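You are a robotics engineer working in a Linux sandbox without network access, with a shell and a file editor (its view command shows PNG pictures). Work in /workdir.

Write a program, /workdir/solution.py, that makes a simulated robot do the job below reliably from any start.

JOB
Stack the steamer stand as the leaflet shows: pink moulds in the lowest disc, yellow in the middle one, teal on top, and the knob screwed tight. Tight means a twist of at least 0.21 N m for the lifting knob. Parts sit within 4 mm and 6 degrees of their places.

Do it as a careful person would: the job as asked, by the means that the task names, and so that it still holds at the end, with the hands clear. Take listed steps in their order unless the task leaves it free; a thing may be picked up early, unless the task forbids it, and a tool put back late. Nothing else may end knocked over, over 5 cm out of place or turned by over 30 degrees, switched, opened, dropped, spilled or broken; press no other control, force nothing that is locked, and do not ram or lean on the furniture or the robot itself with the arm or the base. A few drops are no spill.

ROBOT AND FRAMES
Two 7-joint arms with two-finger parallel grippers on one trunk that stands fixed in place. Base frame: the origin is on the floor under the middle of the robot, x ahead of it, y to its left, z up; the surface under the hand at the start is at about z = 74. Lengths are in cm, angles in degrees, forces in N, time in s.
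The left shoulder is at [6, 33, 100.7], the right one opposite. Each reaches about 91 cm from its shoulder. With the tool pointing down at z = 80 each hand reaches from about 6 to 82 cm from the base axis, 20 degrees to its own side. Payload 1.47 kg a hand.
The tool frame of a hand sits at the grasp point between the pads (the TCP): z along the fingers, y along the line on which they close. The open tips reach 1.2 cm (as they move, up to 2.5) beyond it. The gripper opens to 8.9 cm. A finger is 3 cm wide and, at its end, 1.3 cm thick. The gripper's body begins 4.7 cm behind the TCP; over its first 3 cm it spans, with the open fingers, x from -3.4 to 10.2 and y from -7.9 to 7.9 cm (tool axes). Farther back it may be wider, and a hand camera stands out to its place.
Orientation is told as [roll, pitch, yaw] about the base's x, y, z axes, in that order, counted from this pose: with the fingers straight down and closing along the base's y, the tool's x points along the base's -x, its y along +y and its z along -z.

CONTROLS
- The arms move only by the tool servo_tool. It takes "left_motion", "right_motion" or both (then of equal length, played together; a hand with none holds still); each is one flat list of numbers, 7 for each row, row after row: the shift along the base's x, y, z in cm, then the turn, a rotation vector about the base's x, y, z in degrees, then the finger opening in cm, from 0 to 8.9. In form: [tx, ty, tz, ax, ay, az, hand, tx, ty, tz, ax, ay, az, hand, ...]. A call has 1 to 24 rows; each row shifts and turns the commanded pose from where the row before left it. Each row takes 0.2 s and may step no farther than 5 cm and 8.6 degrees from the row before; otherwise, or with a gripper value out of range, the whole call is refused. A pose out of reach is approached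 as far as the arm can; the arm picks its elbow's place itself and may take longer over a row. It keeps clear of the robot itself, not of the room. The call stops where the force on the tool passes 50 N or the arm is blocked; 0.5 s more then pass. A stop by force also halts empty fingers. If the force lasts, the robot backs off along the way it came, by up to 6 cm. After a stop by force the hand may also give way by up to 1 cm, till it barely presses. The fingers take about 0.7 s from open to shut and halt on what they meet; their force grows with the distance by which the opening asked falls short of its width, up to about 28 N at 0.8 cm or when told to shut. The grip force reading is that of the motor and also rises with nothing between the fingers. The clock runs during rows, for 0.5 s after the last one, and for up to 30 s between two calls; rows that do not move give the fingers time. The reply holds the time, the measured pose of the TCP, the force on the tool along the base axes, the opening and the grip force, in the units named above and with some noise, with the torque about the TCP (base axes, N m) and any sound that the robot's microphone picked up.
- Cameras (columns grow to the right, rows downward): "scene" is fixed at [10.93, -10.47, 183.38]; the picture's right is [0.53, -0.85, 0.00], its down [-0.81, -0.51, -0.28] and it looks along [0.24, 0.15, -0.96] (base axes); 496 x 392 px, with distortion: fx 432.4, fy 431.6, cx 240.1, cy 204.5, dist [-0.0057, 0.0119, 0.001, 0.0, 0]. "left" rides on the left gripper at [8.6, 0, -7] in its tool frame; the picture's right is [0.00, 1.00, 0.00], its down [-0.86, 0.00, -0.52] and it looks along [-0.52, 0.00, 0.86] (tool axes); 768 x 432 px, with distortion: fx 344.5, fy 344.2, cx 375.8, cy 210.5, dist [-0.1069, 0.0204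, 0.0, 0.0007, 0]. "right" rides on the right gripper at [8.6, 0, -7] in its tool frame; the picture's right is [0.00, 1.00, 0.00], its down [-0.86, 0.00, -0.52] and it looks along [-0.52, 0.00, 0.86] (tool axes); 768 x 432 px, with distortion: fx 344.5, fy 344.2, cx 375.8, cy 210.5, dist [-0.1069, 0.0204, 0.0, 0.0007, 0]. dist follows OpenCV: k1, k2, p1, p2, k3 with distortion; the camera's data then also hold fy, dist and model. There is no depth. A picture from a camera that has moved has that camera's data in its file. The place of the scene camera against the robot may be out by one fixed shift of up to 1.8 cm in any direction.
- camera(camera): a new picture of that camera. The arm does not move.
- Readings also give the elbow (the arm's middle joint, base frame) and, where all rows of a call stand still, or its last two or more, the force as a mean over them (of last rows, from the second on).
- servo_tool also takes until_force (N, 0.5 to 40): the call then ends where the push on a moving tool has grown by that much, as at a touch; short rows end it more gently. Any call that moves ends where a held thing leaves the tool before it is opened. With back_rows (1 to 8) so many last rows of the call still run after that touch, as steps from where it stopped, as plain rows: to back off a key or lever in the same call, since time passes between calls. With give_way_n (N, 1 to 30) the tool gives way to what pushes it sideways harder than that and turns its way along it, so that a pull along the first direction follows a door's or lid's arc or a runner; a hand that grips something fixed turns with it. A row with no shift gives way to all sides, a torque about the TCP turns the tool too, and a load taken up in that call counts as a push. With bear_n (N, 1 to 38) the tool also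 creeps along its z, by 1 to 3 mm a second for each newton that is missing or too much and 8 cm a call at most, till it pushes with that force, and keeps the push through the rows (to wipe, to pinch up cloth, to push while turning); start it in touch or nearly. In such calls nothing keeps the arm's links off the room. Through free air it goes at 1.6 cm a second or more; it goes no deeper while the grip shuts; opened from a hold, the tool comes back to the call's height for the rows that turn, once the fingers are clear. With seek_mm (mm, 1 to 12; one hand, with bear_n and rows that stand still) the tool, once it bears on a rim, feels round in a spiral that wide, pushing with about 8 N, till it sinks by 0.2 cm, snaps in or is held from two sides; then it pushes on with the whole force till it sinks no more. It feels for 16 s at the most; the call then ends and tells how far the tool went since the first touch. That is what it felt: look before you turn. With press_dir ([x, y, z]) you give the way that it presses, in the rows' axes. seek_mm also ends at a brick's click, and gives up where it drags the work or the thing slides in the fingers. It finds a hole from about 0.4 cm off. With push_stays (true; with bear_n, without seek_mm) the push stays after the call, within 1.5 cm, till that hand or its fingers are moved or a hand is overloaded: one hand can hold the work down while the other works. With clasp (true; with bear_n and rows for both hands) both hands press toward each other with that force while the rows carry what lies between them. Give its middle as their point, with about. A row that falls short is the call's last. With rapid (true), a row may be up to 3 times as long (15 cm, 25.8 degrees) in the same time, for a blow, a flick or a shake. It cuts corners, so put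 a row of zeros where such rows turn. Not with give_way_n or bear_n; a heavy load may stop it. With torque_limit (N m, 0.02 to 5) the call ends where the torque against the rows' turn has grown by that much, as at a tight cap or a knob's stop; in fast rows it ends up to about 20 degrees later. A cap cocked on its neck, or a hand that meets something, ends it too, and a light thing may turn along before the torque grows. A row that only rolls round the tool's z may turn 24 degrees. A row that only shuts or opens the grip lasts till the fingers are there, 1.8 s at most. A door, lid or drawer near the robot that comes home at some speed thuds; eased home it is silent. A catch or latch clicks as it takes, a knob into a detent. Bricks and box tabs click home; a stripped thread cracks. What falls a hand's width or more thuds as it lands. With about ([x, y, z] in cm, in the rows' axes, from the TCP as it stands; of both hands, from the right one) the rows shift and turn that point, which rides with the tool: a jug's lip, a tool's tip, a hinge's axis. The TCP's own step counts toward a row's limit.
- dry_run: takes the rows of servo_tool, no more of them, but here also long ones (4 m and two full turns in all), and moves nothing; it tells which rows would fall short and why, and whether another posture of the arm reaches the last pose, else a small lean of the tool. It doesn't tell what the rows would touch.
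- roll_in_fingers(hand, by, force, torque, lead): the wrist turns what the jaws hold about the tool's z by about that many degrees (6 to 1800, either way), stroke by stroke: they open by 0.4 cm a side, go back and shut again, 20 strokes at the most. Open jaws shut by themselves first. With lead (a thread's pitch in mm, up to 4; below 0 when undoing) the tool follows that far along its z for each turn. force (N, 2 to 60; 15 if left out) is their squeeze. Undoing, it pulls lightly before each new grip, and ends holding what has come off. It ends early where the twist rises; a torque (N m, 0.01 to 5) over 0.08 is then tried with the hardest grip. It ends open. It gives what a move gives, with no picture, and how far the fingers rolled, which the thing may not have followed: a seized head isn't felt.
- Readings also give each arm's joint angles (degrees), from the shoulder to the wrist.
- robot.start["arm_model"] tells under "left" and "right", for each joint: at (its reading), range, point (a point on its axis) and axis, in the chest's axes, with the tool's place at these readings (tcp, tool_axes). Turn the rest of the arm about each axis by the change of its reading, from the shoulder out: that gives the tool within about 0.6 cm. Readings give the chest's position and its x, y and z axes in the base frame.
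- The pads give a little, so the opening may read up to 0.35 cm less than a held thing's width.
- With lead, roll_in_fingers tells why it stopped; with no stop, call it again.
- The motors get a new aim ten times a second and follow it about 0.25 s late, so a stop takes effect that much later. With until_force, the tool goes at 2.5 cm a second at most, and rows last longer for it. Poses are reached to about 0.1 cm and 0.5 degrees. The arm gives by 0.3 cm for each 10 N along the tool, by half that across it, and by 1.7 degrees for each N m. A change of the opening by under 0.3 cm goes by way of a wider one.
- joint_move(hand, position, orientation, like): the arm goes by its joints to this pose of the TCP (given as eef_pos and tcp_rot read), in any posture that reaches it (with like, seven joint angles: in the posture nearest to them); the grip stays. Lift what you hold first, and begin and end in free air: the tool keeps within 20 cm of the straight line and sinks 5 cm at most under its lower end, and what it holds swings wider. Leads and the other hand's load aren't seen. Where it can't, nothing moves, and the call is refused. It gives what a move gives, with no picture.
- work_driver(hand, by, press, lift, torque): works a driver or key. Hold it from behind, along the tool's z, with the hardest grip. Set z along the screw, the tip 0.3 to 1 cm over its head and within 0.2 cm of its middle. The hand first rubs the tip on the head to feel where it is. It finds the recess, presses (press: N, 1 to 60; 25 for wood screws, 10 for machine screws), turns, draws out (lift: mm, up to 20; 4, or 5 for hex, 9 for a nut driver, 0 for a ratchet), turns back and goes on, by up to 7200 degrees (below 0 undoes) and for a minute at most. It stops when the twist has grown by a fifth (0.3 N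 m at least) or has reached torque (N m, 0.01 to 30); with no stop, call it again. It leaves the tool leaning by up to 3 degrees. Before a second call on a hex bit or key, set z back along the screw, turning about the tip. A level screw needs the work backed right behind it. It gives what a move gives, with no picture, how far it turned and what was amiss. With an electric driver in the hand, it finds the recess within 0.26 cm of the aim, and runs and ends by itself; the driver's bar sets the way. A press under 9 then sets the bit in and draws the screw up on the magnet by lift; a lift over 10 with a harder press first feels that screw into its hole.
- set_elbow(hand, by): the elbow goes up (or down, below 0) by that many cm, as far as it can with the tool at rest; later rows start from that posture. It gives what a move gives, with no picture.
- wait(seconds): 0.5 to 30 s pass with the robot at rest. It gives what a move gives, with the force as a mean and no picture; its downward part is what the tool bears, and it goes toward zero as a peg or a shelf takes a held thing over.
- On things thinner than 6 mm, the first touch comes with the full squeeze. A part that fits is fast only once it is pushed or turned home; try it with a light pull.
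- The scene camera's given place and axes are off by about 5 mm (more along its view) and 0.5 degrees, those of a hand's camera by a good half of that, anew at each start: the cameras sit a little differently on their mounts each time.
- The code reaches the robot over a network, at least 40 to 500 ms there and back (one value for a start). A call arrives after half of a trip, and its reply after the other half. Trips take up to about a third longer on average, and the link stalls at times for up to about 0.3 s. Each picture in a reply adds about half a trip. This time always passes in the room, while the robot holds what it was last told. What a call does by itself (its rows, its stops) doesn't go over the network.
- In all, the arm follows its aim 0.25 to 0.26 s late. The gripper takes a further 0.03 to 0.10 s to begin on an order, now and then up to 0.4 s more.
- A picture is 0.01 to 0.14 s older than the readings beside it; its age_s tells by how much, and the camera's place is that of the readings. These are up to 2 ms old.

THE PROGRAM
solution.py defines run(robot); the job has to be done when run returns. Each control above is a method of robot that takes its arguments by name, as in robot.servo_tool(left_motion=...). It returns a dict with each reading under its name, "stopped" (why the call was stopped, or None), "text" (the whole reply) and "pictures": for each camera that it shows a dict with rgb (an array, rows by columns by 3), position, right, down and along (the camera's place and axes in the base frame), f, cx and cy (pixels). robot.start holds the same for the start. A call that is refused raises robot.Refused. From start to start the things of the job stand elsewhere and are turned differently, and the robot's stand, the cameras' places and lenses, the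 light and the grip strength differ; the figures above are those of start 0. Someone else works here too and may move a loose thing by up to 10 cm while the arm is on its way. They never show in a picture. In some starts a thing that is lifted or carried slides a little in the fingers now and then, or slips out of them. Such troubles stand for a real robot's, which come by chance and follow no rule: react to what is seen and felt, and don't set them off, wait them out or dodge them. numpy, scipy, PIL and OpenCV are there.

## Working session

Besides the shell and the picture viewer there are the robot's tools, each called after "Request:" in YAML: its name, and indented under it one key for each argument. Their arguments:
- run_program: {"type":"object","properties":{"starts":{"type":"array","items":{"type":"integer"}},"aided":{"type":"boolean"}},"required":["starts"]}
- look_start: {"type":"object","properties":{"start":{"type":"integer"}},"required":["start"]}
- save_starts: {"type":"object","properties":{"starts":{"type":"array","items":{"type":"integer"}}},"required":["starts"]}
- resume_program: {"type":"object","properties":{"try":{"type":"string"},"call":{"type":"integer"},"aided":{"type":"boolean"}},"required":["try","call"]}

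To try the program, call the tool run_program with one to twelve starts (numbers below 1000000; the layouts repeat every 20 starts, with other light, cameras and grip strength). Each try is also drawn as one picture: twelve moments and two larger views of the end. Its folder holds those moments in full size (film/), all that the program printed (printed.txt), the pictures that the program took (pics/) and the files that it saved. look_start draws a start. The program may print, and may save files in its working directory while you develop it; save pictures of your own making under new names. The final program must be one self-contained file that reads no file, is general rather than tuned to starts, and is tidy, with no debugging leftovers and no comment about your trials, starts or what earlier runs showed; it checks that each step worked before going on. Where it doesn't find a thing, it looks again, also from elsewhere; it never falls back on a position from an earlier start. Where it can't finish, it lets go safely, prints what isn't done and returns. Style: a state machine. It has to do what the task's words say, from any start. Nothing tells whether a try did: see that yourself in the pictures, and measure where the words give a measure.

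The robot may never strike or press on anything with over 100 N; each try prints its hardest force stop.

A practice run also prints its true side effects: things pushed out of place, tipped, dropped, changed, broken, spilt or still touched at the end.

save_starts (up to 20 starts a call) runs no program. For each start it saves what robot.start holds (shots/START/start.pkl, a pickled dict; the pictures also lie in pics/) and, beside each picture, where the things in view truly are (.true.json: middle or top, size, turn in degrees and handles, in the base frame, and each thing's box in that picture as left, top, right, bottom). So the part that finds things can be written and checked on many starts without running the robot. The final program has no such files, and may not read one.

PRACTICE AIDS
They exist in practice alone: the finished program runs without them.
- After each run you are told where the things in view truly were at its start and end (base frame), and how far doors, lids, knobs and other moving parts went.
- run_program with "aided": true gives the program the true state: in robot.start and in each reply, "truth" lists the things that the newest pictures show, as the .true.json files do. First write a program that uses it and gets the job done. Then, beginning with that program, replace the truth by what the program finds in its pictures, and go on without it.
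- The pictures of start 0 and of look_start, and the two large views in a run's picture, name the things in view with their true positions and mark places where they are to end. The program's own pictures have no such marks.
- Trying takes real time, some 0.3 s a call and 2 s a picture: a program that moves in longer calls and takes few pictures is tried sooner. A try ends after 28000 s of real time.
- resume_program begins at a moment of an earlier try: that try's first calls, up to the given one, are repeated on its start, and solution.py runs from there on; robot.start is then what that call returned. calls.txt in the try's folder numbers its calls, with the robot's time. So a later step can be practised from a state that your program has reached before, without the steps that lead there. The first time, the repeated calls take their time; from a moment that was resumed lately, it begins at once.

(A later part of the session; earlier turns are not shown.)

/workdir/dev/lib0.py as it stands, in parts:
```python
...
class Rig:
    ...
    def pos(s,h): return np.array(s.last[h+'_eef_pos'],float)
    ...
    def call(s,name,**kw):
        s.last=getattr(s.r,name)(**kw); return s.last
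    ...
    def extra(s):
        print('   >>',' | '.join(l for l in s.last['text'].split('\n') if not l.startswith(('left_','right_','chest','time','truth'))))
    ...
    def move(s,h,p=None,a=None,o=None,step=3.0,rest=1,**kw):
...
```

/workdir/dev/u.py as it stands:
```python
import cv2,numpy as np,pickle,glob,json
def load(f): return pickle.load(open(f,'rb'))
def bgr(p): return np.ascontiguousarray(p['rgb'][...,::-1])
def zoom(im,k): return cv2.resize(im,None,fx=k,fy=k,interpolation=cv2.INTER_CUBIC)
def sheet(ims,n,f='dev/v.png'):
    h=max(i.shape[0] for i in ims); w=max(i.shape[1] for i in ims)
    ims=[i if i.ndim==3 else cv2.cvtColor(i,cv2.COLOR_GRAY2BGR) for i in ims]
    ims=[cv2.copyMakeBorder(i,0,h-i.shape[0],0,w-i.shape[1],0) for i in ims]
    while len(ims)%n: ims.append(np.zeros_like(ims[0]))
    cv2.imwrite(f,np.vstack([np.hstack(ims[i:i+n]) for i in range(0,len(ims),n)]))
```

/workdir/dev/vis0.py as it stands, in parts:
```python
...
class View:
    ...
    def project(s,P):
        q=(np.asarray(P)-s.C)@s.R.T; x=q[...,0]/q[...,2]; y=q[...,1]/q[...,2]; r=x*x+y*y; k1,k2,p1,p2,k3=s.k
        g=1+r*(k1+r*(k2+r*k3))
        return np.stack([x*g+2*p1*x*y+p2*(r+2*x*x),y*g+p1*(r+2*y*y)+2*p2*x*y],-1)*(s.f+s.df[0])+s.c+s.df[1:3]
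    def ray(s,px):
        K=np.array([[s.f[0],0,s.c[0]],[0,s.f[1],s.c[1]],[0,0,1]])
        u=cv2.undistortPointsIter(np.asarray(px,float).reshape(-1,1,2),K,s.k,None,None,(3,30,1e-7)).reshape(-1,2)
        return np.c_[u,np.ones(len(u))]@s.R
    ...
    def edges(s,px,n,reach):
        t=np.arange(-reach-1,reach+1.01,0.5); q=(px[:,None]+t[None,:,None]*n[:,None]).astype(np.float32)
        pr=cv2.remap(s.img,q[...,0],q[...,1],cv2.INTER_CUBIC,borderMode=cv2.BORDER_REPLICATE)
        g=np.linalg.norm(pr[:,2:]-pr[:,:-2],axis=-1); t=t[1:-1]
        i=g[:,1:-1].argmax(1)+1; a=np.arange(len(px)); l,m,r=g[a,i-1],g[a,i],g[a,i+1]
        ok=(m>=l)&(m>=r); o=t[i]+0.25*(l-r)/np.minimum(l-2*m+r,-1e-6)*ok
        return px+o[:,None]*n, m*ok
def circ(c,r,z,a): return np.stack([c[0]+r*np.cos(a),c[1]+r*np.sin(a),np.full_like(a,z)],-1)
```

View /workdir/dev/v.png

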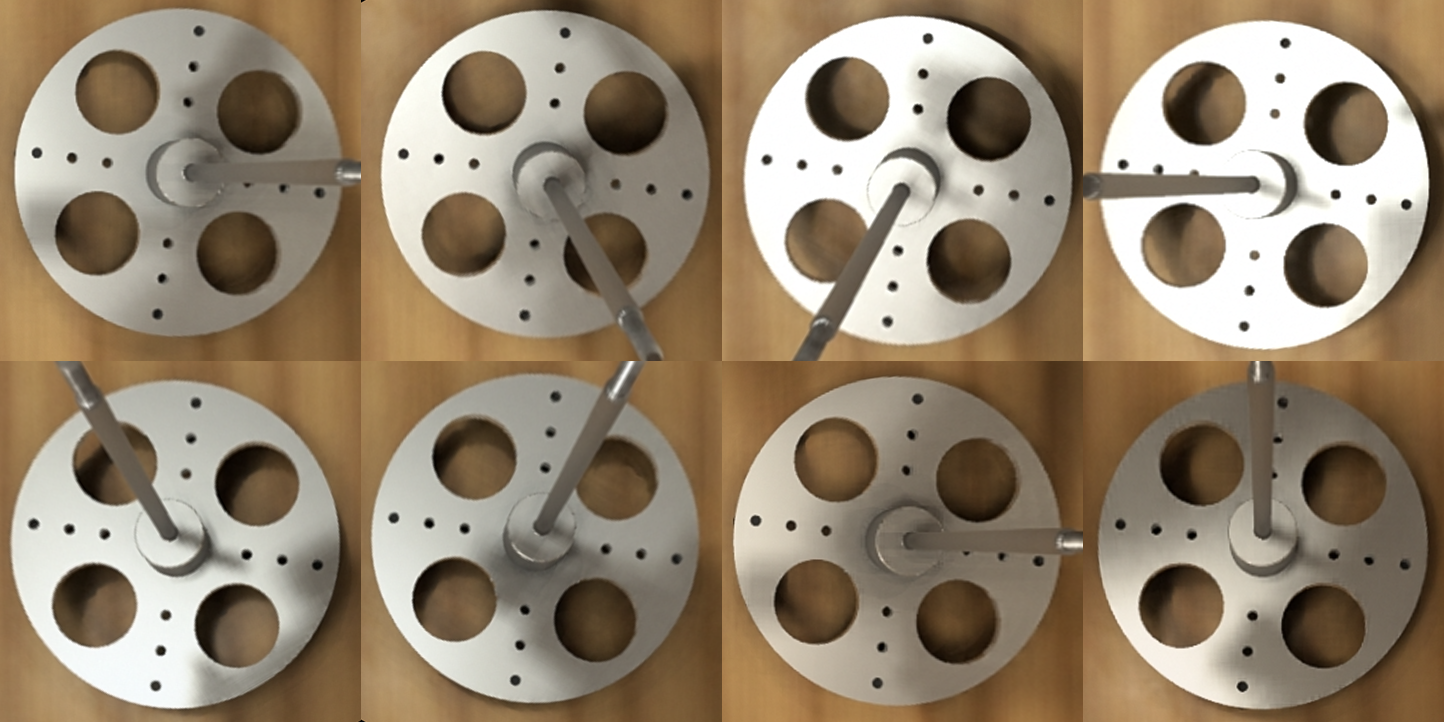

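```bash
cd /workdir; cat > dev/b.py <<'E'
from u import *; from vis0 import *
np.set_printoptions(precision=3,suppress=True,linewidth=160)
d='runs/003_start0/'
N=['L0','L1','L2','L3','L4','L5','L6','L7','R0','R1','R2','R3']
V=[View(load(d+n+'.pkl')) for n in N]
v=View(load('runs/002_start0/a_stand1.pkl'))
# x: cx cy z yaw Rout Rring rhole thick | mL(6) mR(6)
x=np.r_[41.5,1.6,76.3,8,8.25,5.1,2.07,0.3,np.zeros(12)]
def circles(x):
    L=[(x[:2],x[4],1)]
    for k in range(4):
        a=np.radians(x[3]+45+90*k); L.append((x[:2]+x[5]*np.array([np.cos(a),np.sin(a)]),x[6],-1))
    return L
def pts(x,v,da=0):
    P=[];H=[]
    for c,r,sg in circles(x):
        a=np.linspace(0,2*np.pi,int(r*16),endpoint=False)+da
        p=circ(c,r,x[2],a); nrm=sg*np.c_[np.cos(a),np.sin(a)]
        face=((v.C[:2]-p[:,:2])*nrm).sum(1)
        P.append(p);H.append(face)
    return np.vstack(P),np.concatenate(H)
def pts_fixed(x,ns,low):
    P=[circ(c,r,x[2],np.linspace(0,2*np.pi,n,endpoint=False)) for (c,r,sg),n in zip(circles(x),ns)]
    P=np.vstack(P); P[low,2]-=x[7]; return P
for reach in [7,4,2,1.5]:
    obs=[]; ns=[int(r*16) for c,r,s in circles(x)]
    for n,v in zip(N,V):
        v.set(x[8:14] if n[0]=='L' else x[14:20])
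        P,face=pts(x,v); P2,_=pts(x,v,0.01)
        px=v.project(P); t=v.project(P2)-px; t/=np.linalg.norm(t,axis=1)[:,None]; nn=np.c_[t[:,1],-t[:,0]]
        e,g=v.edges(px,nn,reach); ok=(g>8)&(face<1.0)
        obs.append((ok,e,nn,np.zeros(len(P),bool)))
    def res(x,split=False):
        r=[]
        for n,v,(ok,e,nn,low) in zip(N,V,obs):
            v.set(x[8:14] if n[0]=='L' else x[14:20])
            r.append(((v.project(pts_fixed(x,ns,low))-e)*nn).sum(1)[ok])
        if split: return r
        return np.concatenate(r+[x[8:]/0.3*0.2,[(x[7]-.3)]])
    x=least_squares(res,x,loss='cauchy',f_scale=0.3 if reach<3 else 1).x
    print(reach,x[:8],x[8:14],x[14:],[round(float(np.median(abs(r))),2) for r in res(x,True)])
pickle.dump(x,open('dev/x0.pkl','wb'))
E
python3 dev/b.py
```

```text
7 [41.468  1.532 74.328  7.842  8.275  5.114  2.123  0.3  ] [ 0.196 -0.931  1.476  0.014 -0.17  -0.333] [ 0.096 -0.883  1.623  0.114  0.247 -0.135] [0.32, 0.22, 0.15, 0.18, 0.09, 0.25, 0.15, 0.2, 0.31, 0.26, 0.33, 0.43]
4 [41.466  1.533 74.798  8.093  8.273  5.113  2.132  0.3  ] [ 0.118 -0.677  1.095 -0.01  -0.346 -0.178] [ 0.045 -0.696  1.232  0.215  0.121  0.076] [0.27, 0.22, 0.13, 0.15, 0.1, 0.22, 0.16, 0.15, 0.3, 0.23, 0.35, 0.44]
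2 [41.472  1.527 76.106  8.194  8.267  5.109  2.131  0.3  ] [ 0.089  0.022 -0.005 -0.059 -0.422 -0.093] [-0.029 -0.055  0.157  0.305 -0.047  0.117] [0.19, 0.18, 0.09, 0.13, 0.1, 0.19, 0.14, 0.1, 0.32, 0.19, 0.36, 0.69]
1.5 [41.472  1.527 76.145  8.186  8.267  5.109  2.13   0.3  ] [ 0.09   0.047 -0.036 -0.067 -0.417 -0.098] [-0.014 -0.038  0.126  0.31  -0.018  0.115] [0.18, 0.17, 0.09, 0.13, 0.08, 0.17, 0.12, 0.1, 0.33, 0.21, 0.35, 0.66]
```

```bash
cd /workdir; cat >> dev/b.py <<'E'
print()
for n,v,(ok,e,nn,low) in zip(N,V,obs):
    v.set(x[8:14] if n[0]=='L' else x[14:20])
    def r1(y):
        z=x.copy(); z[:4]=y
        return ((v.project(pts_fixed(z,ns,low))-e)*nn).sum(1)[ok]
    y=least_squares(r1,x[:4],loss='cauchy',f_scale=0.3).x
    # rod tip
    p=v.project([*x[:2],87.9])
    print(n,y-x[:4],round(float(np.median(abs(r1(y)))),2),p)
ims=[]
for n,v in zip(N,V):
    p=v.project([*x[:2],87.9]).round().astype(int); k=6
    if p[1]>395: continue
    im=zoom(v.rgb[p[1]-35:p[1]+20,p[0]-20:p[0]+20,::-1].copy(),k)
    for z,r in [(87.9,.22),(87.8,.3),(86.6,.3),(86.5,.4)]:
        q=(v.project(circ(x[:2],r,z,np.linspace(0,6.28,12)))-p+[20.5,35.5])*k-.5
        for a in q: cv2.circle(im,tuple(a.round().astype(int)),1,(0,0,255),-1)
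    ims.append(im)
sheet(ims,6)
E
python3 dev/b.py | tail -12
```

```text
L0 [ 0.021 -0.021 -0.026  0.03 ] 0.08 [372.984 286.547]
L1 [ 0.006 -0.012 -0.023  0.013] 0.09 [372.322 284.413]
L2 [-0.    -0.003 -0.01  -0.063] 0.08 [371.543 288.777]
L3 [ 0.005 -0.012  0.026  0.013] 0.07 [372.374 289.255]
L4 [0.004 0.006 0.007 0.022] 0.09 [371.122 289.176]
L5 [ 0.025 -0.008 -0.005  0.014] 0.08 [368.813 286.455]
L6 [ 0.027 -0.012  0.061 -0.023] 0.08 [372.108 154.01 ]
L7 [ 0.017 -0.005 -0.039  0.025] 0.06 [371.822 151.223]
R0 [ 0.009  0.038 -0.052 -0.006] 0.08 [376.737 285.581]
R1 [-0.015  0.022  0.001  0.029] 0.08 [376.132 287.542]
R2 [-0.034  0.036 -0.011 -0.002] 0.08 [378.269 287.056]
R3 [-0.054  0.068 -0.008 -0.023] 0.1 [377.739 287.29 ]
```

View /workdir/dev/v.png

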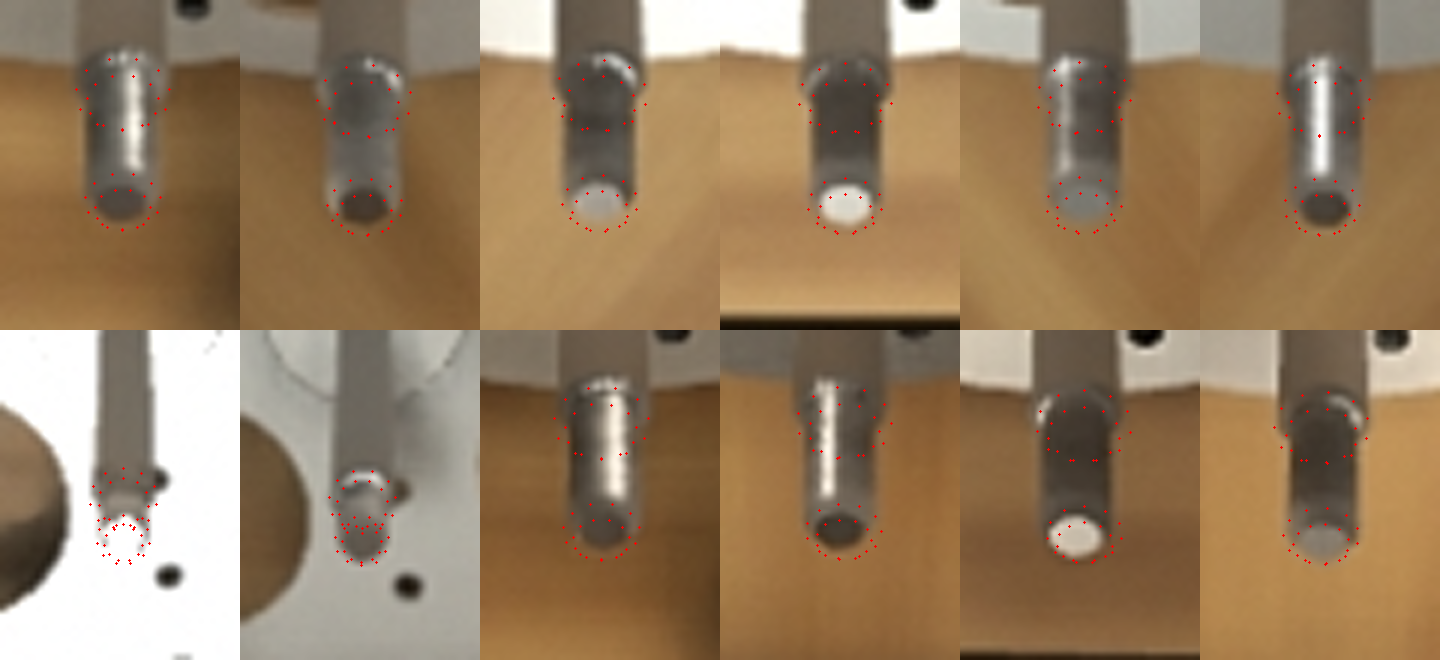

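```bash
cd /workdir
cat > dev/b2.py <<'E'
from u import *; from vis0 import *
x=load('dev/x0.pkl'); d='runs/003_start0/'
def tri(obs):
    A=np.zeros((3,3));b=np.zeros(3)
    for v,px in obs:
        r=v.ray(px)[0]; r/=np.linalg.norm(r); M=np.eye(3)-np.outer(r,r); A+=M; b+=M@v.C
    return np.linalg.solve(A,b)
K0=View(load(d+'K0.pkl'),x[14:]);K2=View(load(d+'K2.pkl'),x[14:]);K1=View(load(d+'K1.pkl'),x[14:])
f=lambda a,b:[767-a,431-b]
print(tri([(K0,f(380,247)),(K2,f(1115-768,162))]))
c=tri([(K0,f(380,247)),(K2,f(1115-768,162))])
ims=[]
for v in(K0,K1,K2):
    p=v.project(c).round().astype(int); k=4
    im=zoom(v.rgb[p[1]-60:p[1]+50,p[0]-55:p[0]+55,::-1].copy(),k); im=np.clip(255*(im/255.)**0.6,0,255).astype(np.uint8)
    for z,r in [(74.4,.9),(76.1,1.6),(77.0,1.6),(77.4,.9)]:
        q=(v.project(circ(c[:2],r,z,np.linspace(0,6.28,30)))-p+[55.5,60.5])*k-.5
        for a in q: cv2.circle(im,tuple(a.round().astype(int)),1,(0,0,255),-1)
    ims.append(im[::-1,::-1])
sheet(ims,3)
E
python3 dev/b2.py
```

```text
[ 61.5250304  -41.69779724  76.50393127]
```

View /workdir/dev/v.png

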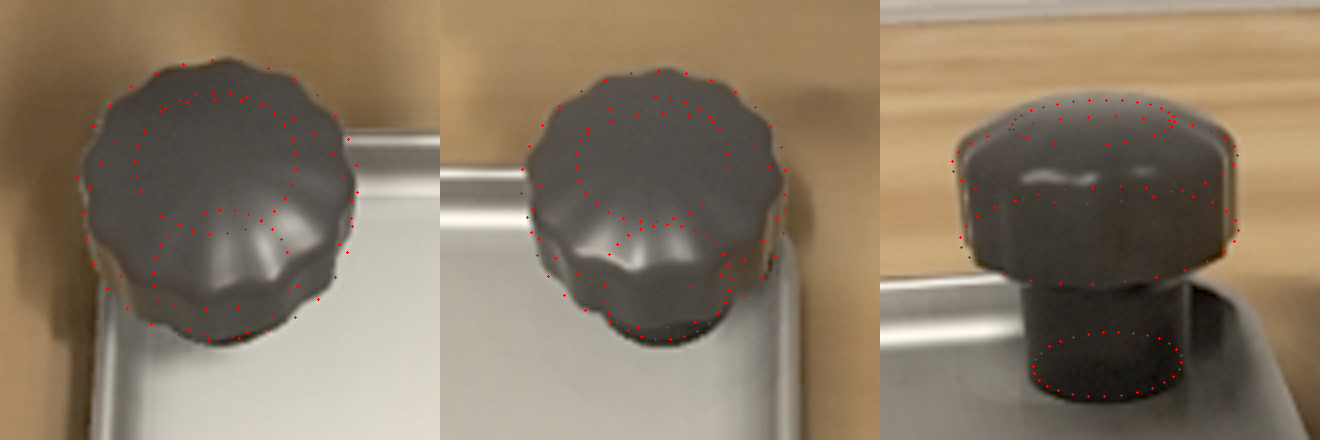

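```bash
cd /workdir; cat dev/lib0.py > solution.py; cat >> solution.py <<'E'
def run(robot):
    g=Rig(robot); t0=time.time()
    show=g.show; g.show=lambda *a,**k:None
    def sh(h,tag):
        L=g.last; print(tag,'t',L['time'],L[h+'_eef_pos'],L[h+'_tcp_rot'],'F',L[h+'_force'],'o',L[h+'_opening'],'g',L[h+'_gripper_force'],'el',L[h+'_elbow'],'j7',L[h+'_joint angles'][6],'STOP' if L['stopped'] else '')
    c=np.array([41.47,1.53]); n=[0]
    def pic(h,tag): n[0]+=1; g.pic(h,'P%02d_%s_%s'%(n[0],h[0],tag))
    def fine(h,p):
        E=[]
        for i in range(4):
            e=np.array(p)-g.pos(h); E.append(round(float(np.linalg.norm(e[:2])),2))
            if np.linalg.norm(e[:2])<0.05: break
            g.move(h,g.p[h]+e,rest=0)
        print('   fine',E)
    def pick(h,xy,z,yaw,w,tag,sq=0.5):
        g.move(h,[*xy,94],[0,0,yaw],o=w+1.8,step=4.8)
        g.move(h,[*xy,84]); pic(h,tag+'_pre')
        g.move(h,[*xy,z+0.8]); fine(h,[*xy,z+0.8]); g.move(h,g.p[h]-[0,0,0.8])
        g.move(h,o=w-sq,rest=0); sh(h,tag+' grip')
        g.move(h,[*xy,94],step=4); sh(h,tag+' lift'); pic(h,tag+'_held')
    def park(h): g.move(h,[42,35 if h=='left' else -35,96],[0,0,45 if h=='left' else -45],step=4.8)
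    def mould(h,xy,a,zs,tag):
        s=1 if h=='left' else -1
        pick(h,xy,78.5,45*s,5.3,tag)
        yaw=(a+180+20)%360-20 if h=='left' else (a+180-20)%360-340
        q=c+5.11*np.array([math.cos(math.radians(a)),math.sin(math.radians(a))])
        g.move(h,[*q,94],[0,0,yaw],step=4.8)
        g.move(h,[*q,zs+2.65+2.2]); pic(h,tag+'_over'); fine(h,[*q,zs+2.65+2.2])
        g.move(h,g.p[h]-[0,0,3.0],step=0.5,until_force=3); sh(h,tag+' seat')
        g.move(h,o=6.6,rest=0); g.move(h,[*q,94]); pic(h,tag+'_done')
    def ring(h,xy,z,yaw,yaw2,zb,tag,sq):
        pick(h,xy,z,yaw,3.3,tag,sq)
        top=87.9+(z-zb)+0.6
        g.move(h,[*c,max(top+1,94)],[0,0,yaw2],step=4.8); g.move(h,[*c,top]); fine(h,[*c,top]); pic(h,tag+'_over')
        for i in range(8):
            g.move(h,g.p[h]-[0,0,2.0],step=0.5,until_force=4); sh(h,tag+' down')
            if g.last['stopped']: break
        pic(h,tag+'_in')
        g.move(h,o=4.8,rest=0); g.move(h,[*c,94]); pic(h,tag+'_done')
    park('right')
    mould('left',(32.6,42.6),143.2,76.2,'pink'); mould('left',(40.9,34.2),233.2,76.2,'pink'); park('left')
    mould('right',(33.3,-38.1),53.2,76.2,'pink'); mould('right',(41.5,-20.9),323.2,76.2,'pink')
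    ring('right',(34.6,-48.8),78.06,-30,-30,74.0,'sleeve',0.8); park('right')
    ring('left',(53.5,31.6),77.3,20,72.2,74.4,'disc',0.8)
    mould('left',(32.9,25.4),98.2,80.8,'yellow'); mould('left',(40.8,42.8),188.2,80.8,'yellow'); park('left')
    mould('right',(33.3,-29.5),8.2,80.8,'yellow'); mould('right',(41.5,-38.1),278.2,80.8,'yellow')
    ring('right',(55.7,5.7),78.06,0,-30,74.0,'sleeve',0.8)
    ring('right',(54.0,-26.7),77.3,-30,-21.8,74.4,'disc',0.8)
    mould('right',(33.0,-22.3),53.2,85.4,'teal'); mould('right',(41.5,-29.5),323.2,85.4,'teal'); park('right')
    mould('left',(32.2,33.3),143.2,85.4,'teal'); mould('left',(39.8,22.5),233.2,85.4,'teal'); park('left')
    h='right'
    pick(h,(61.53,-41.7),78.4,-30,3.1,'knob',0.8)
    g.move(h,[*c,94],[0,0,-30]); g.move(h,[*c,92.5]); fine(h,[*c,92.5]); pic(h,'knob_over')
    g.move(h,g.p[h]-[0,0,2.0],step=0.3,until_force=3); sh(h,'knob down'); pic(h,'knob_in')
    for i in range(2):
        g.call('roll_in_fingers',hand=h,by=1800,force=15,torque=0.3,lead=1.0); sh(h,'roll'); g.extra(); pic(h,'knob_roll')
    print('real',time.time()-t0)
E
```

```text
(no output)
```

Request:
run_program:
  starts: [0]
  aided: true

```text
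start 0: the program ran to its end; ended at 681 s after 387 calls; force stops 0; side effects: none; picture: runs/004_start0/film.png
truly, at the start (base frame, cm): steamer stand middle [41.5, 1.6, 81.0], turned -172.0 degrees; pink cake mould middle [32.6, 42.6, 76.0], turned -89.0 degrees; pink cake mould middle [40.9, 34.2, 76.0], turned -89.0 degrees; pink cake mould middle [33.3, -38.1, 76.0], turned -90.0 degrees; pink cake mould middle [41.5, -20.9, 76.0], turned -90.0 degrees; spacer sleeve middle [55.7, 5.7, 75.5], turned 166.0 degrees; steamer disc middle [53.5, 31.6, 75.2], turned -89.0 degrees; yellow cake mould middle [32.9, 25.4, 76.0], turned -89.0 degrees; yellow cake mould middle [40.8, 42.8, 76.0], turned -89.0 degrees; yellow cake mould middle [33.3, -29.5, 76.0], turned -90.0 degrees; yellow cake mould middle [41.5, -38.1, 76.0], turned -90.0 degrees; spacer sleeve middle [34.6, -48.8, 75.5], turned -134.0 degrees; steamer disc middle [54.0, -26.7, 75.2], turned -90.0 degrees; teal cake mould middle [32.2, 33.3, 76.0], turned -162.0 degrees; teal cake mould middle [39.8, 22.5, 76.0], turned 89.0 degrees; teal cake mould middle [33.0, -22.3, 76.0], turned -19.0 degrees
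truly, at the end (base frame, cm): steamer stand middle [41.4, 1.5, 81.0], turned -171.0 degrees; pink cake mould middle [38.5, -2.6, 76.7], turned -82.0 degrees; steamer disc middle [41.4, 1.6, 81.4], turned -34.0 degrees; yellow cake mould middle [44.6, 34.6, 76.0], turned -86.0 degrees; yellow cake mould middle [42.2, -3.5, 81.3], turned 53.0 degrees; steamer disc middle [41.5, 1.6, 86.0], turned -81.0 degrees; teal cake mould middle [37.3, 4.6, 85.9], turned 117.0 degrees; teal cake mould middle [38.4, -2.6, 85.9], turned 98.0 degrees; teal cake mould middle [44.4, 5.6, 85.9], turned -101.0 degrees; teal cake mould middle [45.6, -1.3, 85.9], turned 99.0 degrees; lifting knob middle [41.4, 1.5, 88.4], turned -127.0 degrees; sleeve tray middle [45.4, 34.3, 74.6], turned -89.0 degrees; steamer leaflet middle [74.2, 1.0, 87.3], turned -90.0 degrees; knob tray middle [46.0, -29.5, 74.6], turned -90.0 degrees
0, -0.1, -44.8] F [-0.7, -0.1, 0.5] o 5.24 g 10.8 el [4.7, -32.26, 130.33] j7 -117.1 
teal lift t 411.0 [32.98, -22.47, 93.98] [-0.1, 0.0, -44.8] F [0.3, -0.1, -1.0] o 5.24 g 10.4 el [-6.55, -34.7, 127.51] j7 -119.5 
   fine [0.17, 0.04]
teal seat t 419.6 [44.66, 5.66, 88.06] [0.0, -0.1, -126.7] F [0.7, 1.2, 0.7] o 5.24 g 10.0 el [20.39, -26.02, 126.38] j7 2.1 STOP
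   fine [0.08, 0.13, 0.13, 0.09]
teal grip t 434.8 [41.56, -29.41, 78.52] [-0.1, -0.1, -45.1] F [-0.1, -0.8, 0.7] o 5.1 g 5.7 el [11.62, -32.34, 129.82] j7 -128.7 
teal lift t 437.0 [41.39, -29.43, 93.85] [-0.1, -0.1, -45.1] F [0.3, -0.8, -0.2] o 5.1 g 5.4 el [0.57, -31.75, 129.96] j7 -132.3 
   fine [0.15, 0.12, 0.17, 0.11]
teal seat t 451.9 [45.65, -1.54, 87.83] [0.1, 0.1, 143.2] F [0.0, -0.2, 1.2] o 5.1 g 7.1 el [18.5, -29.43, 127.54] j7 85.7 STOP
   fine [0.15, 0.04]
teal grip t 470.8 [32.23, 33.34, 78.59] [0.0, 0.0, 44.8] F [-0.3, 0.1, 0.2] o 5.26 g 10.9 el [2.05, 34.57, 130.11] j7 -130.3 
teal lift t 472.9 [31.97, 33.5, 93.92] [0.0, 0.0, 44.8] F [-1.0, 0.6, 0.5] o 5.26 g 10.9 el [-10.1, 36.04, 125.62] j7 -130.6 
   fine [0.3, 0.22, 0.06, 0.05]
teal seat t 491.5 [37.38, 4.65, 88.47] [0.1, 0.1, -36.9] F [0.3, 0.8, 1.0] o 5.26 g 10.7 el [-3.8, 13.01, 120.09] j7 146.2 STOP
   fine [0.07, 0.12, 0.16, 0.01]
teal grip t 514.7 [39.9, 22.54, 78.48] [-0.1, 0.0, 45.1] F [-0.5, -0.2, 0.4] o 5.06 g 4.8 el [11.21, 31.5, 130.12] j7 -117.8 
teal lift t 516.9 [39.77, 22.56, 93.9] [0.0, 0.0, 45.1] F [0.2, 0.0, -0.6] o 5.06 g 4.6 el [-0.12, 31.16, 129.65] j7 -124.3 
   fine [0.04]
teal seat t 523.0 [38.46, -2.62, 88.26] [-0.2, -0.1, 53.2] F [0.2, -0.1, 0.9] o 5.06 g 6.7 el [14.65, 28.14, 128.66] j7 -73.0 STOP
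   fine [0.13, 0.09, 0.05, 0.05]
knob grip t 540.5 [61.62, -41.66, 78.36] [-0.3, 0.1, -30.0] F [-0.5, -0.1, -0.1] o 3.12 g 27.5 el [25.27, -36.28, 122.94] j7 -157.8 
knob lift t 542.6 [61.43, -41.56, 93.9] [-0.3, 0.0, -30.0] F [0.2, 0.3, -0.3] o 3.12 g 27.4 el [20.04, -35.56, 126.88] j7 -157.9 
   fine [0.09, 0.07, 0.07, 0.09]
knob down t 555.2 [41.56, 1.51, 91.37] [-0.4, 0.0, -30.0] F [0.8, -0.2, 1.2] o 3.12 g 28.0 el [14.36, -27.81, 128.68] j7 -102.2 STOP
roll t 619.6 [41.44, 1.61, 91.05] [-0.1, -0.8, 69.3] F [0.2, -0.6, -0.4] o 4.66 g 0.2 el [13.3, -27.14, 129.06] j7 156.0 
   >> fingers rolled: 1160.0 | strokes: 7
roll t 680.6 [41.42, 1.54, 90.92] [-0.6, -0.1, 68.6] F [0.4, -0.7, -0.8] o 4.61 g 0.0 el [13.09, -27.01, 129.11] j7 157.7 
   >> fingers rolled: 900.0 | strokes: 6
real 1135.4998970031738
```

```bash
cd /workdir; cat runs/004_start0/printed.txt | grep -v ' lift ' | cut -c1-330 | sed 's/, / /g'
```

```text
   fine [0.16 0.08 0.1 0.11]
pink grip t 14.1 [32.6 42.58 78.59] [0.1 0.1 44.9] F [-0.6 0.0 1.2] o 5.1 g 6.3 el [2.13 38.73 129.5] j7 -134.6 
   fine [0.1 0.05 0.05 0.07]
pink seat t 36.5 [37.23 4.63 79.73] [-0.1 -0.2 -36.9] F [0.2 0.0 -0.3] o 5.1 g 6.3 el [4.51 17.38 126.05] j7 155.6 STOP
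   fine [0.09 0.17 0.04]
pink grip t 59.9 [40.87 34.23 78.55] [0.0 0.1 45.0] F [-0.6 -0.3 0.3] o 5.06 g 5.9 el [10.55 33.24 130.24] j7 -137.0 
   fine [0.16 0.11 0.11 0.04]
pink seat t 72.1 [38.33 -2.53 79.76] [0.0 0.0 53.4] F [-0.4 0.2 0.1] o 5.04 g 4.9 el [17.4 24.92 127.11] j7 -71.5 STOP
   fine [0.18 0.07 0.08 0.06]
pink grip t 89.3 [33.26 -38.16 78.51] [-0.1 0.1 -44.8] F [0.1 0.1 -0.2] o 5.07 g 5.6 el [0.59 -47.96 126.03] j7 -108.1 
   fine [0.05]
pink seat t 99.8 [44.58 5.67 79.77] [-0.3 0.1 -126.4] F [0.1 0.5 -0.5] o 5.07 g 5.3 el [16.17 -17.35 124.36] j7 -18.2 STOP
   fine [0.17 0.09 0.03]
pink grip t 114.0 [41.53 -20.94 78.54] [0.2 0.0 -45.2] F [-0.3 0.4 0.6] o 5.08 g 5.9 el [12.0 -29.46 129.63] j7 -120.0 
   fine [0.05 0.11 0.03]
pink seat t 130.0 [45.52 -1.54 79.75] [0.3 0.0 142.8] F [0.1 -1.2 0.7] o 5.08 g 5.1 el [16.11 -21.16 125.88] j7 69.0 STOP
   fine [0.05]
sleeve grip t 148.2 [34.61 -48.81 78.09] [0.1 -0.1 -29.8] F [-0.2 0.1 0.1] o 3.2 g 22.0 el [-4.41 -55.61 117.26] j7 -129.6 
   fine [0.07 0.09 0.05]
sleeve down t 159.3 [41.52 1.39 90.59] [0.1 -0.1 -29.8] F [-0.6 0.5 -0.2] o 3.2 g 21.9 el [9.87 -23.02 128.84] j7 -115.2 
sleeve down t 161.4 [41.5 1.48 88.45] [0.1 -0.1 -29.8] F [-0.4 1.0 -0.8] o 3.2 g 21.6 el [9.52 -22.04 128.03] j7 -116.7 
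sleeve down t 163.6 [41.44 1.5 86.62] [0.3 -0.2 -29.8] F [2.1 1.3 0.4] o 3.2 g 22.3 el [9.81 -20.78 127.91] j7 -118.0 
sleeve down t 165.8 [41.47 1.5 84.53] [0.3 -0.1 -29.8] F [0.4 2.4 0.2] o 3.2 g 21.9 el [9.88 -19.54 127.23] j7 -120.6 
sleeve down t 167.5 [41.5 1.48 83.25] [0.1 -0.1 -29.8] F [0.6 2.6 0.5] o 3.2 g 21.8 el [10.06 -18.81 126.56] j7 -121.5 STOP
   fine [0.16 0.07 0.08 0.09]
disc grip t 184.8 [53.45 31.55 77.32] [0.2 0.2 20.2] F [0.3 -1.0 0.2] o 3.24 g 25.0 el [20.87 31.36 126.73] j7 -160.8 
   fine [0.31 0.09 0.06 0.09]
disc down t 196.6 [41.44 1.43 89.49] [0.1 0.3 72.1] F [-0.1 1.1 -2.2] o 3.24 g 25.0 el [12.51 28.32 129.39] j7 -65.2 
disc down t 198.8 [41.44 1.44 87.49] [0.1 0.3 72.1] F [-1.1 3.1 -0.3] o 3.19 g 23.8 el [13.46 27.68 128.93] j7 -64.7 
disc down t 200.4 [41.42 1.43 86.53] [0.1 0.3 72.1] F [0.1 1.2 -1.5] o 3.19 g 23.3 el [13.91 27.22 129.17] j7 -64.5 STOP
   fine [0.05 0.05 0.04]
yellow grip t 213.1 [32.93 25.36 78.49] [0.3 -0.1 45.3] F [-0.9 0.5 1.2] o 5.07 g 6.6 el [4.76 34.32 130.34] j7 -116.2 
   fine [0.05 0.13 0.03]
yellow seat t 231.0 [40.72 6.48 84.77] [0.2 -0.1 -81.6] F [0.4 -0.3 0.3] o 5.07 g 6.6 el [13.64 30.75 129.37] j7 142.2 STOP
   fine [0.15 0.2 0.05 0.08]
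yellow grip t 253.1 [40.96 42.7 78.34] [-0.2 -0.1 44.9] F [0.0 0.0 0.0] o 4.78 g 0.0 el [11.95 34.15 130.12] j7 -151.7 
   fine [0.18 0.09 0.13 0.04]
yellow seat t 265.5 [36.42 0.82 83.16] [0.0 0.0 8.2] F [0.3 0.4 0.3] o 4.78 g 0.1 el [12.63 27.4 129.16] j7 -123.0 STOP
   fine [0.3 0.12 0.1 0.13]
yellow grip t 281.9 [33.25 -29.47 78.52] [-0.2 0.3 -45.0] F [0.3 -0.8 1.4] o 5.1 g 4.8 el [5.03 -45.37 127.75] j7 -96.5 
   fine [0.23 0.02]
yellow seat t 295.5 [46.66 2.46 83.48] [-0.1 0.4 -171.7] F [-0.3 0.5 0.5] o 5.1 g 6.3 el [15.34 -19.99 125.37] j7 24.6 STOP
   fine [0.24 0.05 0.05 0.04]
yellow grip t 312.5 [41.35 -38.21 78.48] [-0.2 0.0 -45.1] F [-0.6 -0.3 0.1] o 5.06 g 5.6 el [10.5 -38.73 129.65] j7 -128.5 
   fine [0.09 0.07 0.05 0.06]
yellow seat t 331.8 [42.24 -3.53 83.69] [-0.2 0.0 98.3] F [-0.2 0.1 0.4] o 5.06 g 6.4 el [13.61 -26.24 128.64] j7 120.5 STOP
   fine [0.07 0.05 0.14 0.1]
sleeve grip t 356.4 [55.64 5.56 78.09] [0.0 0.0 -0.1] F [-0.4 0.6 0.5] o 3.2 g 21.9 el [28.02 -22.05 117.8] j7 -131.2 
   fine [0.13 0.19 0.16 0.07]
sleeve down t 366.8 [41.46 1.48 90.56] [-0.1 -0.2 -30.1] F [-0.3 0.6 0.7] o 3.2 g 21.6 el [13.93 -27.45 128.75] j7 -102.2 
sleeve down t 369.0 [41.41 1.55 88.65] [-0.1 -0.2 -30.1] F [0.5 0.8 -0.1] o 3.2 g 22.5 el [14.63 -27.22 128.8] j7 -101.5 
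sleeve down t 371.2 [41.43 1.52 86.71] [0.2 -0.2 -30.0] F [-0.1 4.2 0.7] o 3.2 g 21.8 el [15.48 -26.76 128.39] j7 -100.9 
sleeve down t 372.6 [41.42 1.51 86.3] [0.1 -0.1 -30.0] F [-1.2 2.0 0.5] o 3.2 g 22.5 el [15.73 -26.89 128.1] j7 -100.8 STOP
   fine [0.02]
disc grip t 384.7 [54.13 -26.7 77.18] [0.0 0.0 -30.0] F [0.0 -0.7 2.9] o 3.3 g 27.9 el [21.39 -32.22 126.32] j7 -139.8 
   fine [0.01]
disc down t 393.3 [41.49 1.53 89.4] [-0.1 0.1 -22.1] F [0.8 0.1 -1.7] o 3.3 g 27.5 el [14.71 -27.5 128.72] j7 -109.8 
disc down t 395.2 [41.48 1.52 87.98] [0.0 0.1 -22.1] F [-0.1 0.4 0.4] o 3.3 g 27.2 el [15.19 -27.31 128.36] j7 -109.2 STOP
   fine [0.16 0.11 0.1 0.05]
teal grip t 408.8 [32.9 -22.27 78.63] [0.0 -0.1 -44.8] F [-0.7 -0.1 0.5] o 5.24 g 10.8 el [4.7 -32.26 130.33] j7 -117.1 
   fine [0.17 0.04]
teal seat t 419.6 [44.66 5.66 88.06] [0.0 -0.1 -126.7] F [0.7 1.2 0.7] o 5.24 g 10.0 el [20.39 -26.02 126.38] j7 2.1 STOP
   fine [0.08 0.13 0.13 0.09]
teal grip t 434.8 [41.56 -29.41 78.52] [-0.1 -0.1 -45.1] F [-0.1 -0.8 0.7] o 5.1 g 5.7 el [11.62 -32.34 129.82] j7 -128.7 
   fine [0.15 0.12 0.17 0.11]
teal seat t 451.9 [45.65 -1.54 87.83] [0.1 0.1 143.2] F [0.0 -0.2 1.2] o 5.1 g 7.1 el [18.5 -29.43 127.54] j7 85.7 STOP
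   fine [0.15 0.04]
teal grip t 470.8 [32.23 33.34 78.59] [0.0 0.0 44.8] F [-0.3 0.1 0.2] o 5.26 g 10.9 el [2.05 34.57 130.11] j7 -130.3 
   fine [0.3 0.22 0.06 0.05]
teal seat t 491.5 [37.38 4.65 88.47] [0.1 0.1 -36.9] F [0.3 0.8 1.0] o 5.26 g 10.7 el [-3.8 13.01 120.09] j7 146.2 STOP
   fine [0.07 0.12 0.16 0.01]
teal grip t 514.7 [39.9 22.54 78.48] [-0.1 0.0 45.1] F [-0.5 -0.2 0.4] o 5.06 g 4.8 el [11.21 31.5 130.12] j7 -117.8 
   fine [0.04]
teal seat t 523.0 [38.46 -2.62 88.26] [-0.2 -0.1 53.2] F [0.2 -0.1 0.9] o 5.06 g 6.7 el [14.65 28.14 128.66] j7 -73.0 STOP
   fine [0.13 0.09 0.05 0.05]
knob grip t 540.5 [61.62 -41.66 78.36] [-0.3 0.1 -30.0] F [-0.5 -0.1 -0.1] o 3.12 g 27.5 el [25.27 -36.28 122.94] j7 -157.8 
   fine [0.09 0.07 0.07 0.09]
knob down t 555.2 [41.56 1.51 91.37] [-0.4 0.0 -30.0] F [0.8 -0.2 1.2] o 3.12 g 28.0 el [14.36 -27.81 128.68] j7 -102.2 STOP
roll t 619.6 [41.44 1.61 91.05] [-0.1 -0.8 69.3] F [0.2 -0.6 -0.4] o 4.66 g 0.2 el [13.3 -27.14 129.06] j7 156.0 
   >> fingers rolled: 1160.0 | strokes: 7
roll t 680.6 [41.42 1.54 90.92] [-0.6 -0.1 68.6] F [0.4 -0.7 -0.8] o 4.61 g 0.0 el [13.09 -27.01 129.11] j7 157.7 
   >> fingers rolled: 900.0 | strokes: 6
real 1135.4998970031738
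```

```bash
cd /workdir
ls runs/004_start0/*.pkl | xargs -n1 basename | tr '\n' ' '; python3 -c "
from dev.u import *
d='runs/004_start0/'
F=sorted(glob.glob(d+'P*.pkl'))
sheet([zoom(bgr(load(F[i-1]))[::-1,::-1],0.66) for i in [1,2,3,16,18,19,20,23,24,25,26,29,30,31,32]],3)
"
```

```text
P01_l_pink_pre.pkl P02_l_pink_held.pkl P03_l_pink_over.pkl P04_l_pink_done.pkl P05_l_pink_pre.pkl P06_l_pink_held.pkl P07_l_pink_over.pkl P08_l_pink_done.pkl P09_r_pink_pre.pkl P10_r_pink_held.pkl P11_r_pink_over.pkl P12_r_pink_done.pkl P13_r_pink_pre.pkl P14_r_pink_held.pkl P15_r_pink_over.pkl P16_r_pink_done.pkl P17_r_sleeve_pre.pkl P18_r_sleeve_held.pkl P19_r_sleeve_over.pkl P20_r_sleeve_in.pkl P21_r_sleeve_done.pkl P22_l_disc_pre.pkl P23_l_disc_held.pkl P24_l_disc_over.pkl P25_l_disc_in.pkl P26_l_disc_done.pkl P27_l_yellow_pre.pkl P28_l_yellow_held.pkl P29_l_yellow_over.pkl P30_l_yellow_done.pkl P31_l_yellow_pre.pkl P32_l_yellow_held.pkl P33_l_yellow_over.pkl P34_l_yellow_done.pkl P35_r_yellow_pre.pkl P36_r_yellow_held.pkl P37_r_yellow_over.pkl P38_r_yellow_done.pkl P39_r_yellow_pre.pkl P40_r_yellow_held.pkl P41_r_yellow_over.pkl P42_r_yellow_done.pkl P43_r_sleeve_pre.pkl P44_r_sleeve_held.pkl P45_r_sleeve_over.pkl P46_r_sleeve_in.pkl P47_r_sleeve_done.pkl P48_r_disc_pre.pkl P49_r_disc_held.pkl P50_r_disc_over.pkl P51_r_disc_in.pkl P52_r_disc_done.pkl P53_r_teal_pre.pkl P54_r_teal_held.pkl P55_r_teal_over.pkl P56_r_teal_done.pkl P57_r_teal_pre.pkl P58_r_teal_held.pkl P59_r_teal_over.pkl P60_r_teal_done.pkl P61_l_teal_pre.pkl P62_l_teal_held.pkl P63_l_teal_over.pkl P64_l_teal_done.pkl P65_l_teal_pre.pkl P66_l_teal_held.pkl P67_l_teal_over.pkl P68_l_teal_done.pkl P69_r_knob_pre.pkl P70_r_knob_held.pkl P71_r_knob_over.pkl P72_r_knob_in.pkl P73_r_knob_roll.pkl P74_r_knob_roll.pkl 
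```

View /workdir/dev/v.png

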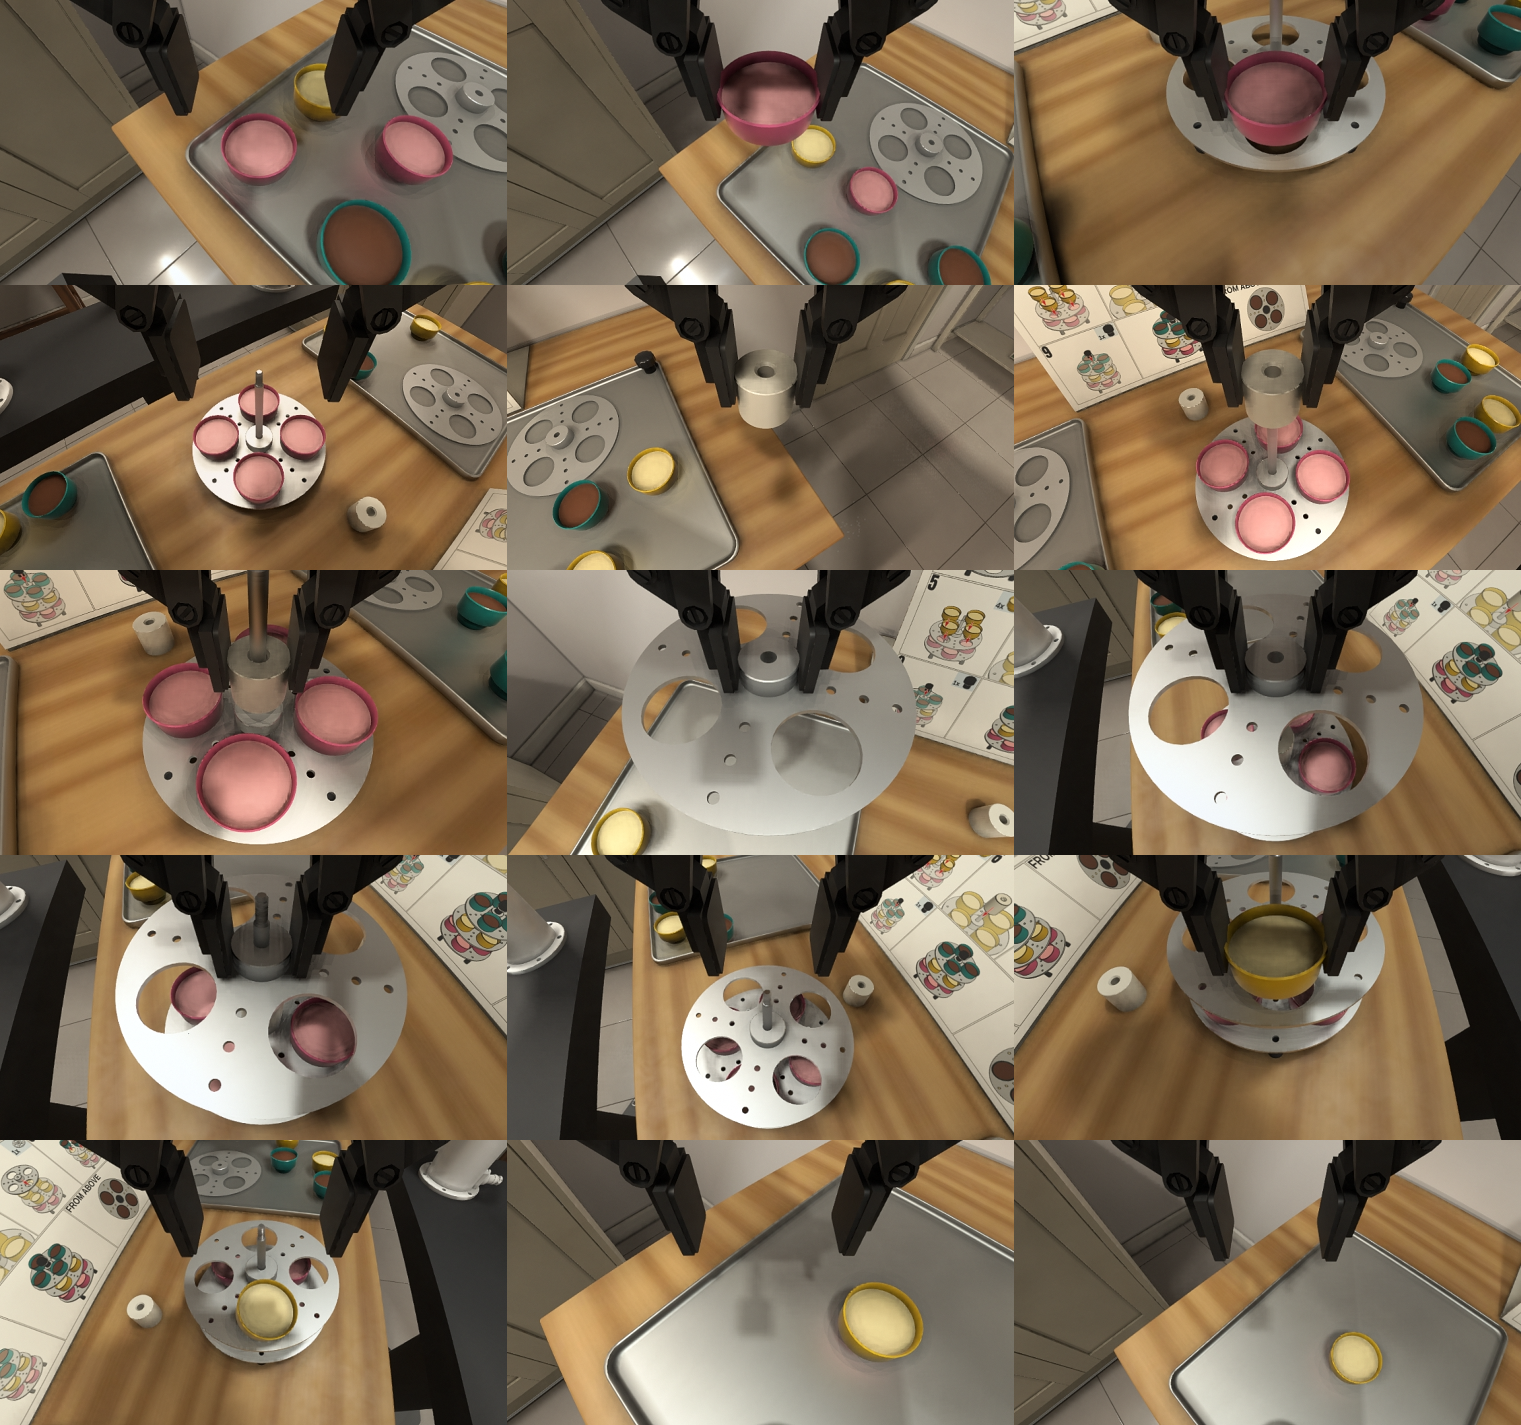

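```bash
cd /workdir; cat > dev/c.py <<'E'
from u import *; from vis0 import *
np.set_printoptions(precision=1,suppress=True,linewidth=160)
A=[];b=[]
for s,px,dx in [(8,(0,136),59),(2,(0,110),64),(5,(0,76),69),(9,(0,100),69),(6,(0,160),69)]:
    v=View(load(f'shots/{s}/start.pkl')['pictures']['scene']); r=v.ray([px])[0]
    n=np.array([r[2],-r[0]]); n/=np.linalg.norm(n); A.append(n); b.append(n@(v.C[[0,2]]-[dx,0])); print(s,v.C)
x=np.linalg.lstsq(np.array(A),np.array(b),rcond=None)[0]; print('shelf edge rel disc x, z',x,np.array(A)@x-b)
for s in [0]:
    st=load(f'shots/{s}/start.pkl'); v=View(st['pictures']['left'])
    print('leaflet foot',v.onz([(141,246),(430,246)],74),'table back',v.onz([(20,323),(605,332)],74))
    print('tray',v.onz([(426,233),(622,231)],75))
v=View(load('runs/002_start0/a_leaf1.pkl')); w=View(load('runs/002_start0/a_leaf4.pkl'));w2=View(load('runs/002_start0/a_stand1.pkl'))
def tri(obs):
    A=np.zeros((3,3));b=np.zeros(3)
    for v,px in obs:
        r=v.ray(px)[0]; r/=np.linalg.norm(r); M=np.eye(3)-np.outer(r,r); A+=M; b+=M@v.C
    return np.linalg.solve(A,b)
f=lambda a,b:[767-a,431-b]
print('leaflet top right',tri([(v,f(680,63)),(w2,f(40+1004/2.1,30/2.1))]),'bottom right',tri([(v,f(683,369)),(w,f(718,740-432))]))
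v=View(load('runs/003_start0/S0.pkl')); print('table corner',v.onz([f(586,776-432)],74))
E
python3 dev/c.py
```

```text
8 [  7.7  20.  224.7]
2 [-10.2 134.5 192. ]
5 [-16.2 137.9 177.5]
9 [ 30.4  33.7 187.8]
6 [-10.9  85.8 225.5]
shelf edge rel disc x, z [ -0.6 144.2] [-2.3  0.6 -2.  -0.   3.4]
leaflet foot [[ 65.2 -21.1  74. ]
 [ 64.8  21.4  74. ]] table back [[ 84.3 -54.5  74. ]
 [ 84.5  55.1  74. ]]
tray [[61.9 20.5 75. ]
 [61.7 48.4 75. ]]
leaflet top right [ 79.7 -20.8 100.3] bottom right [ 64.9 -21.   73.8]
table corner [[ 25.  -53.6  74. ]]
```

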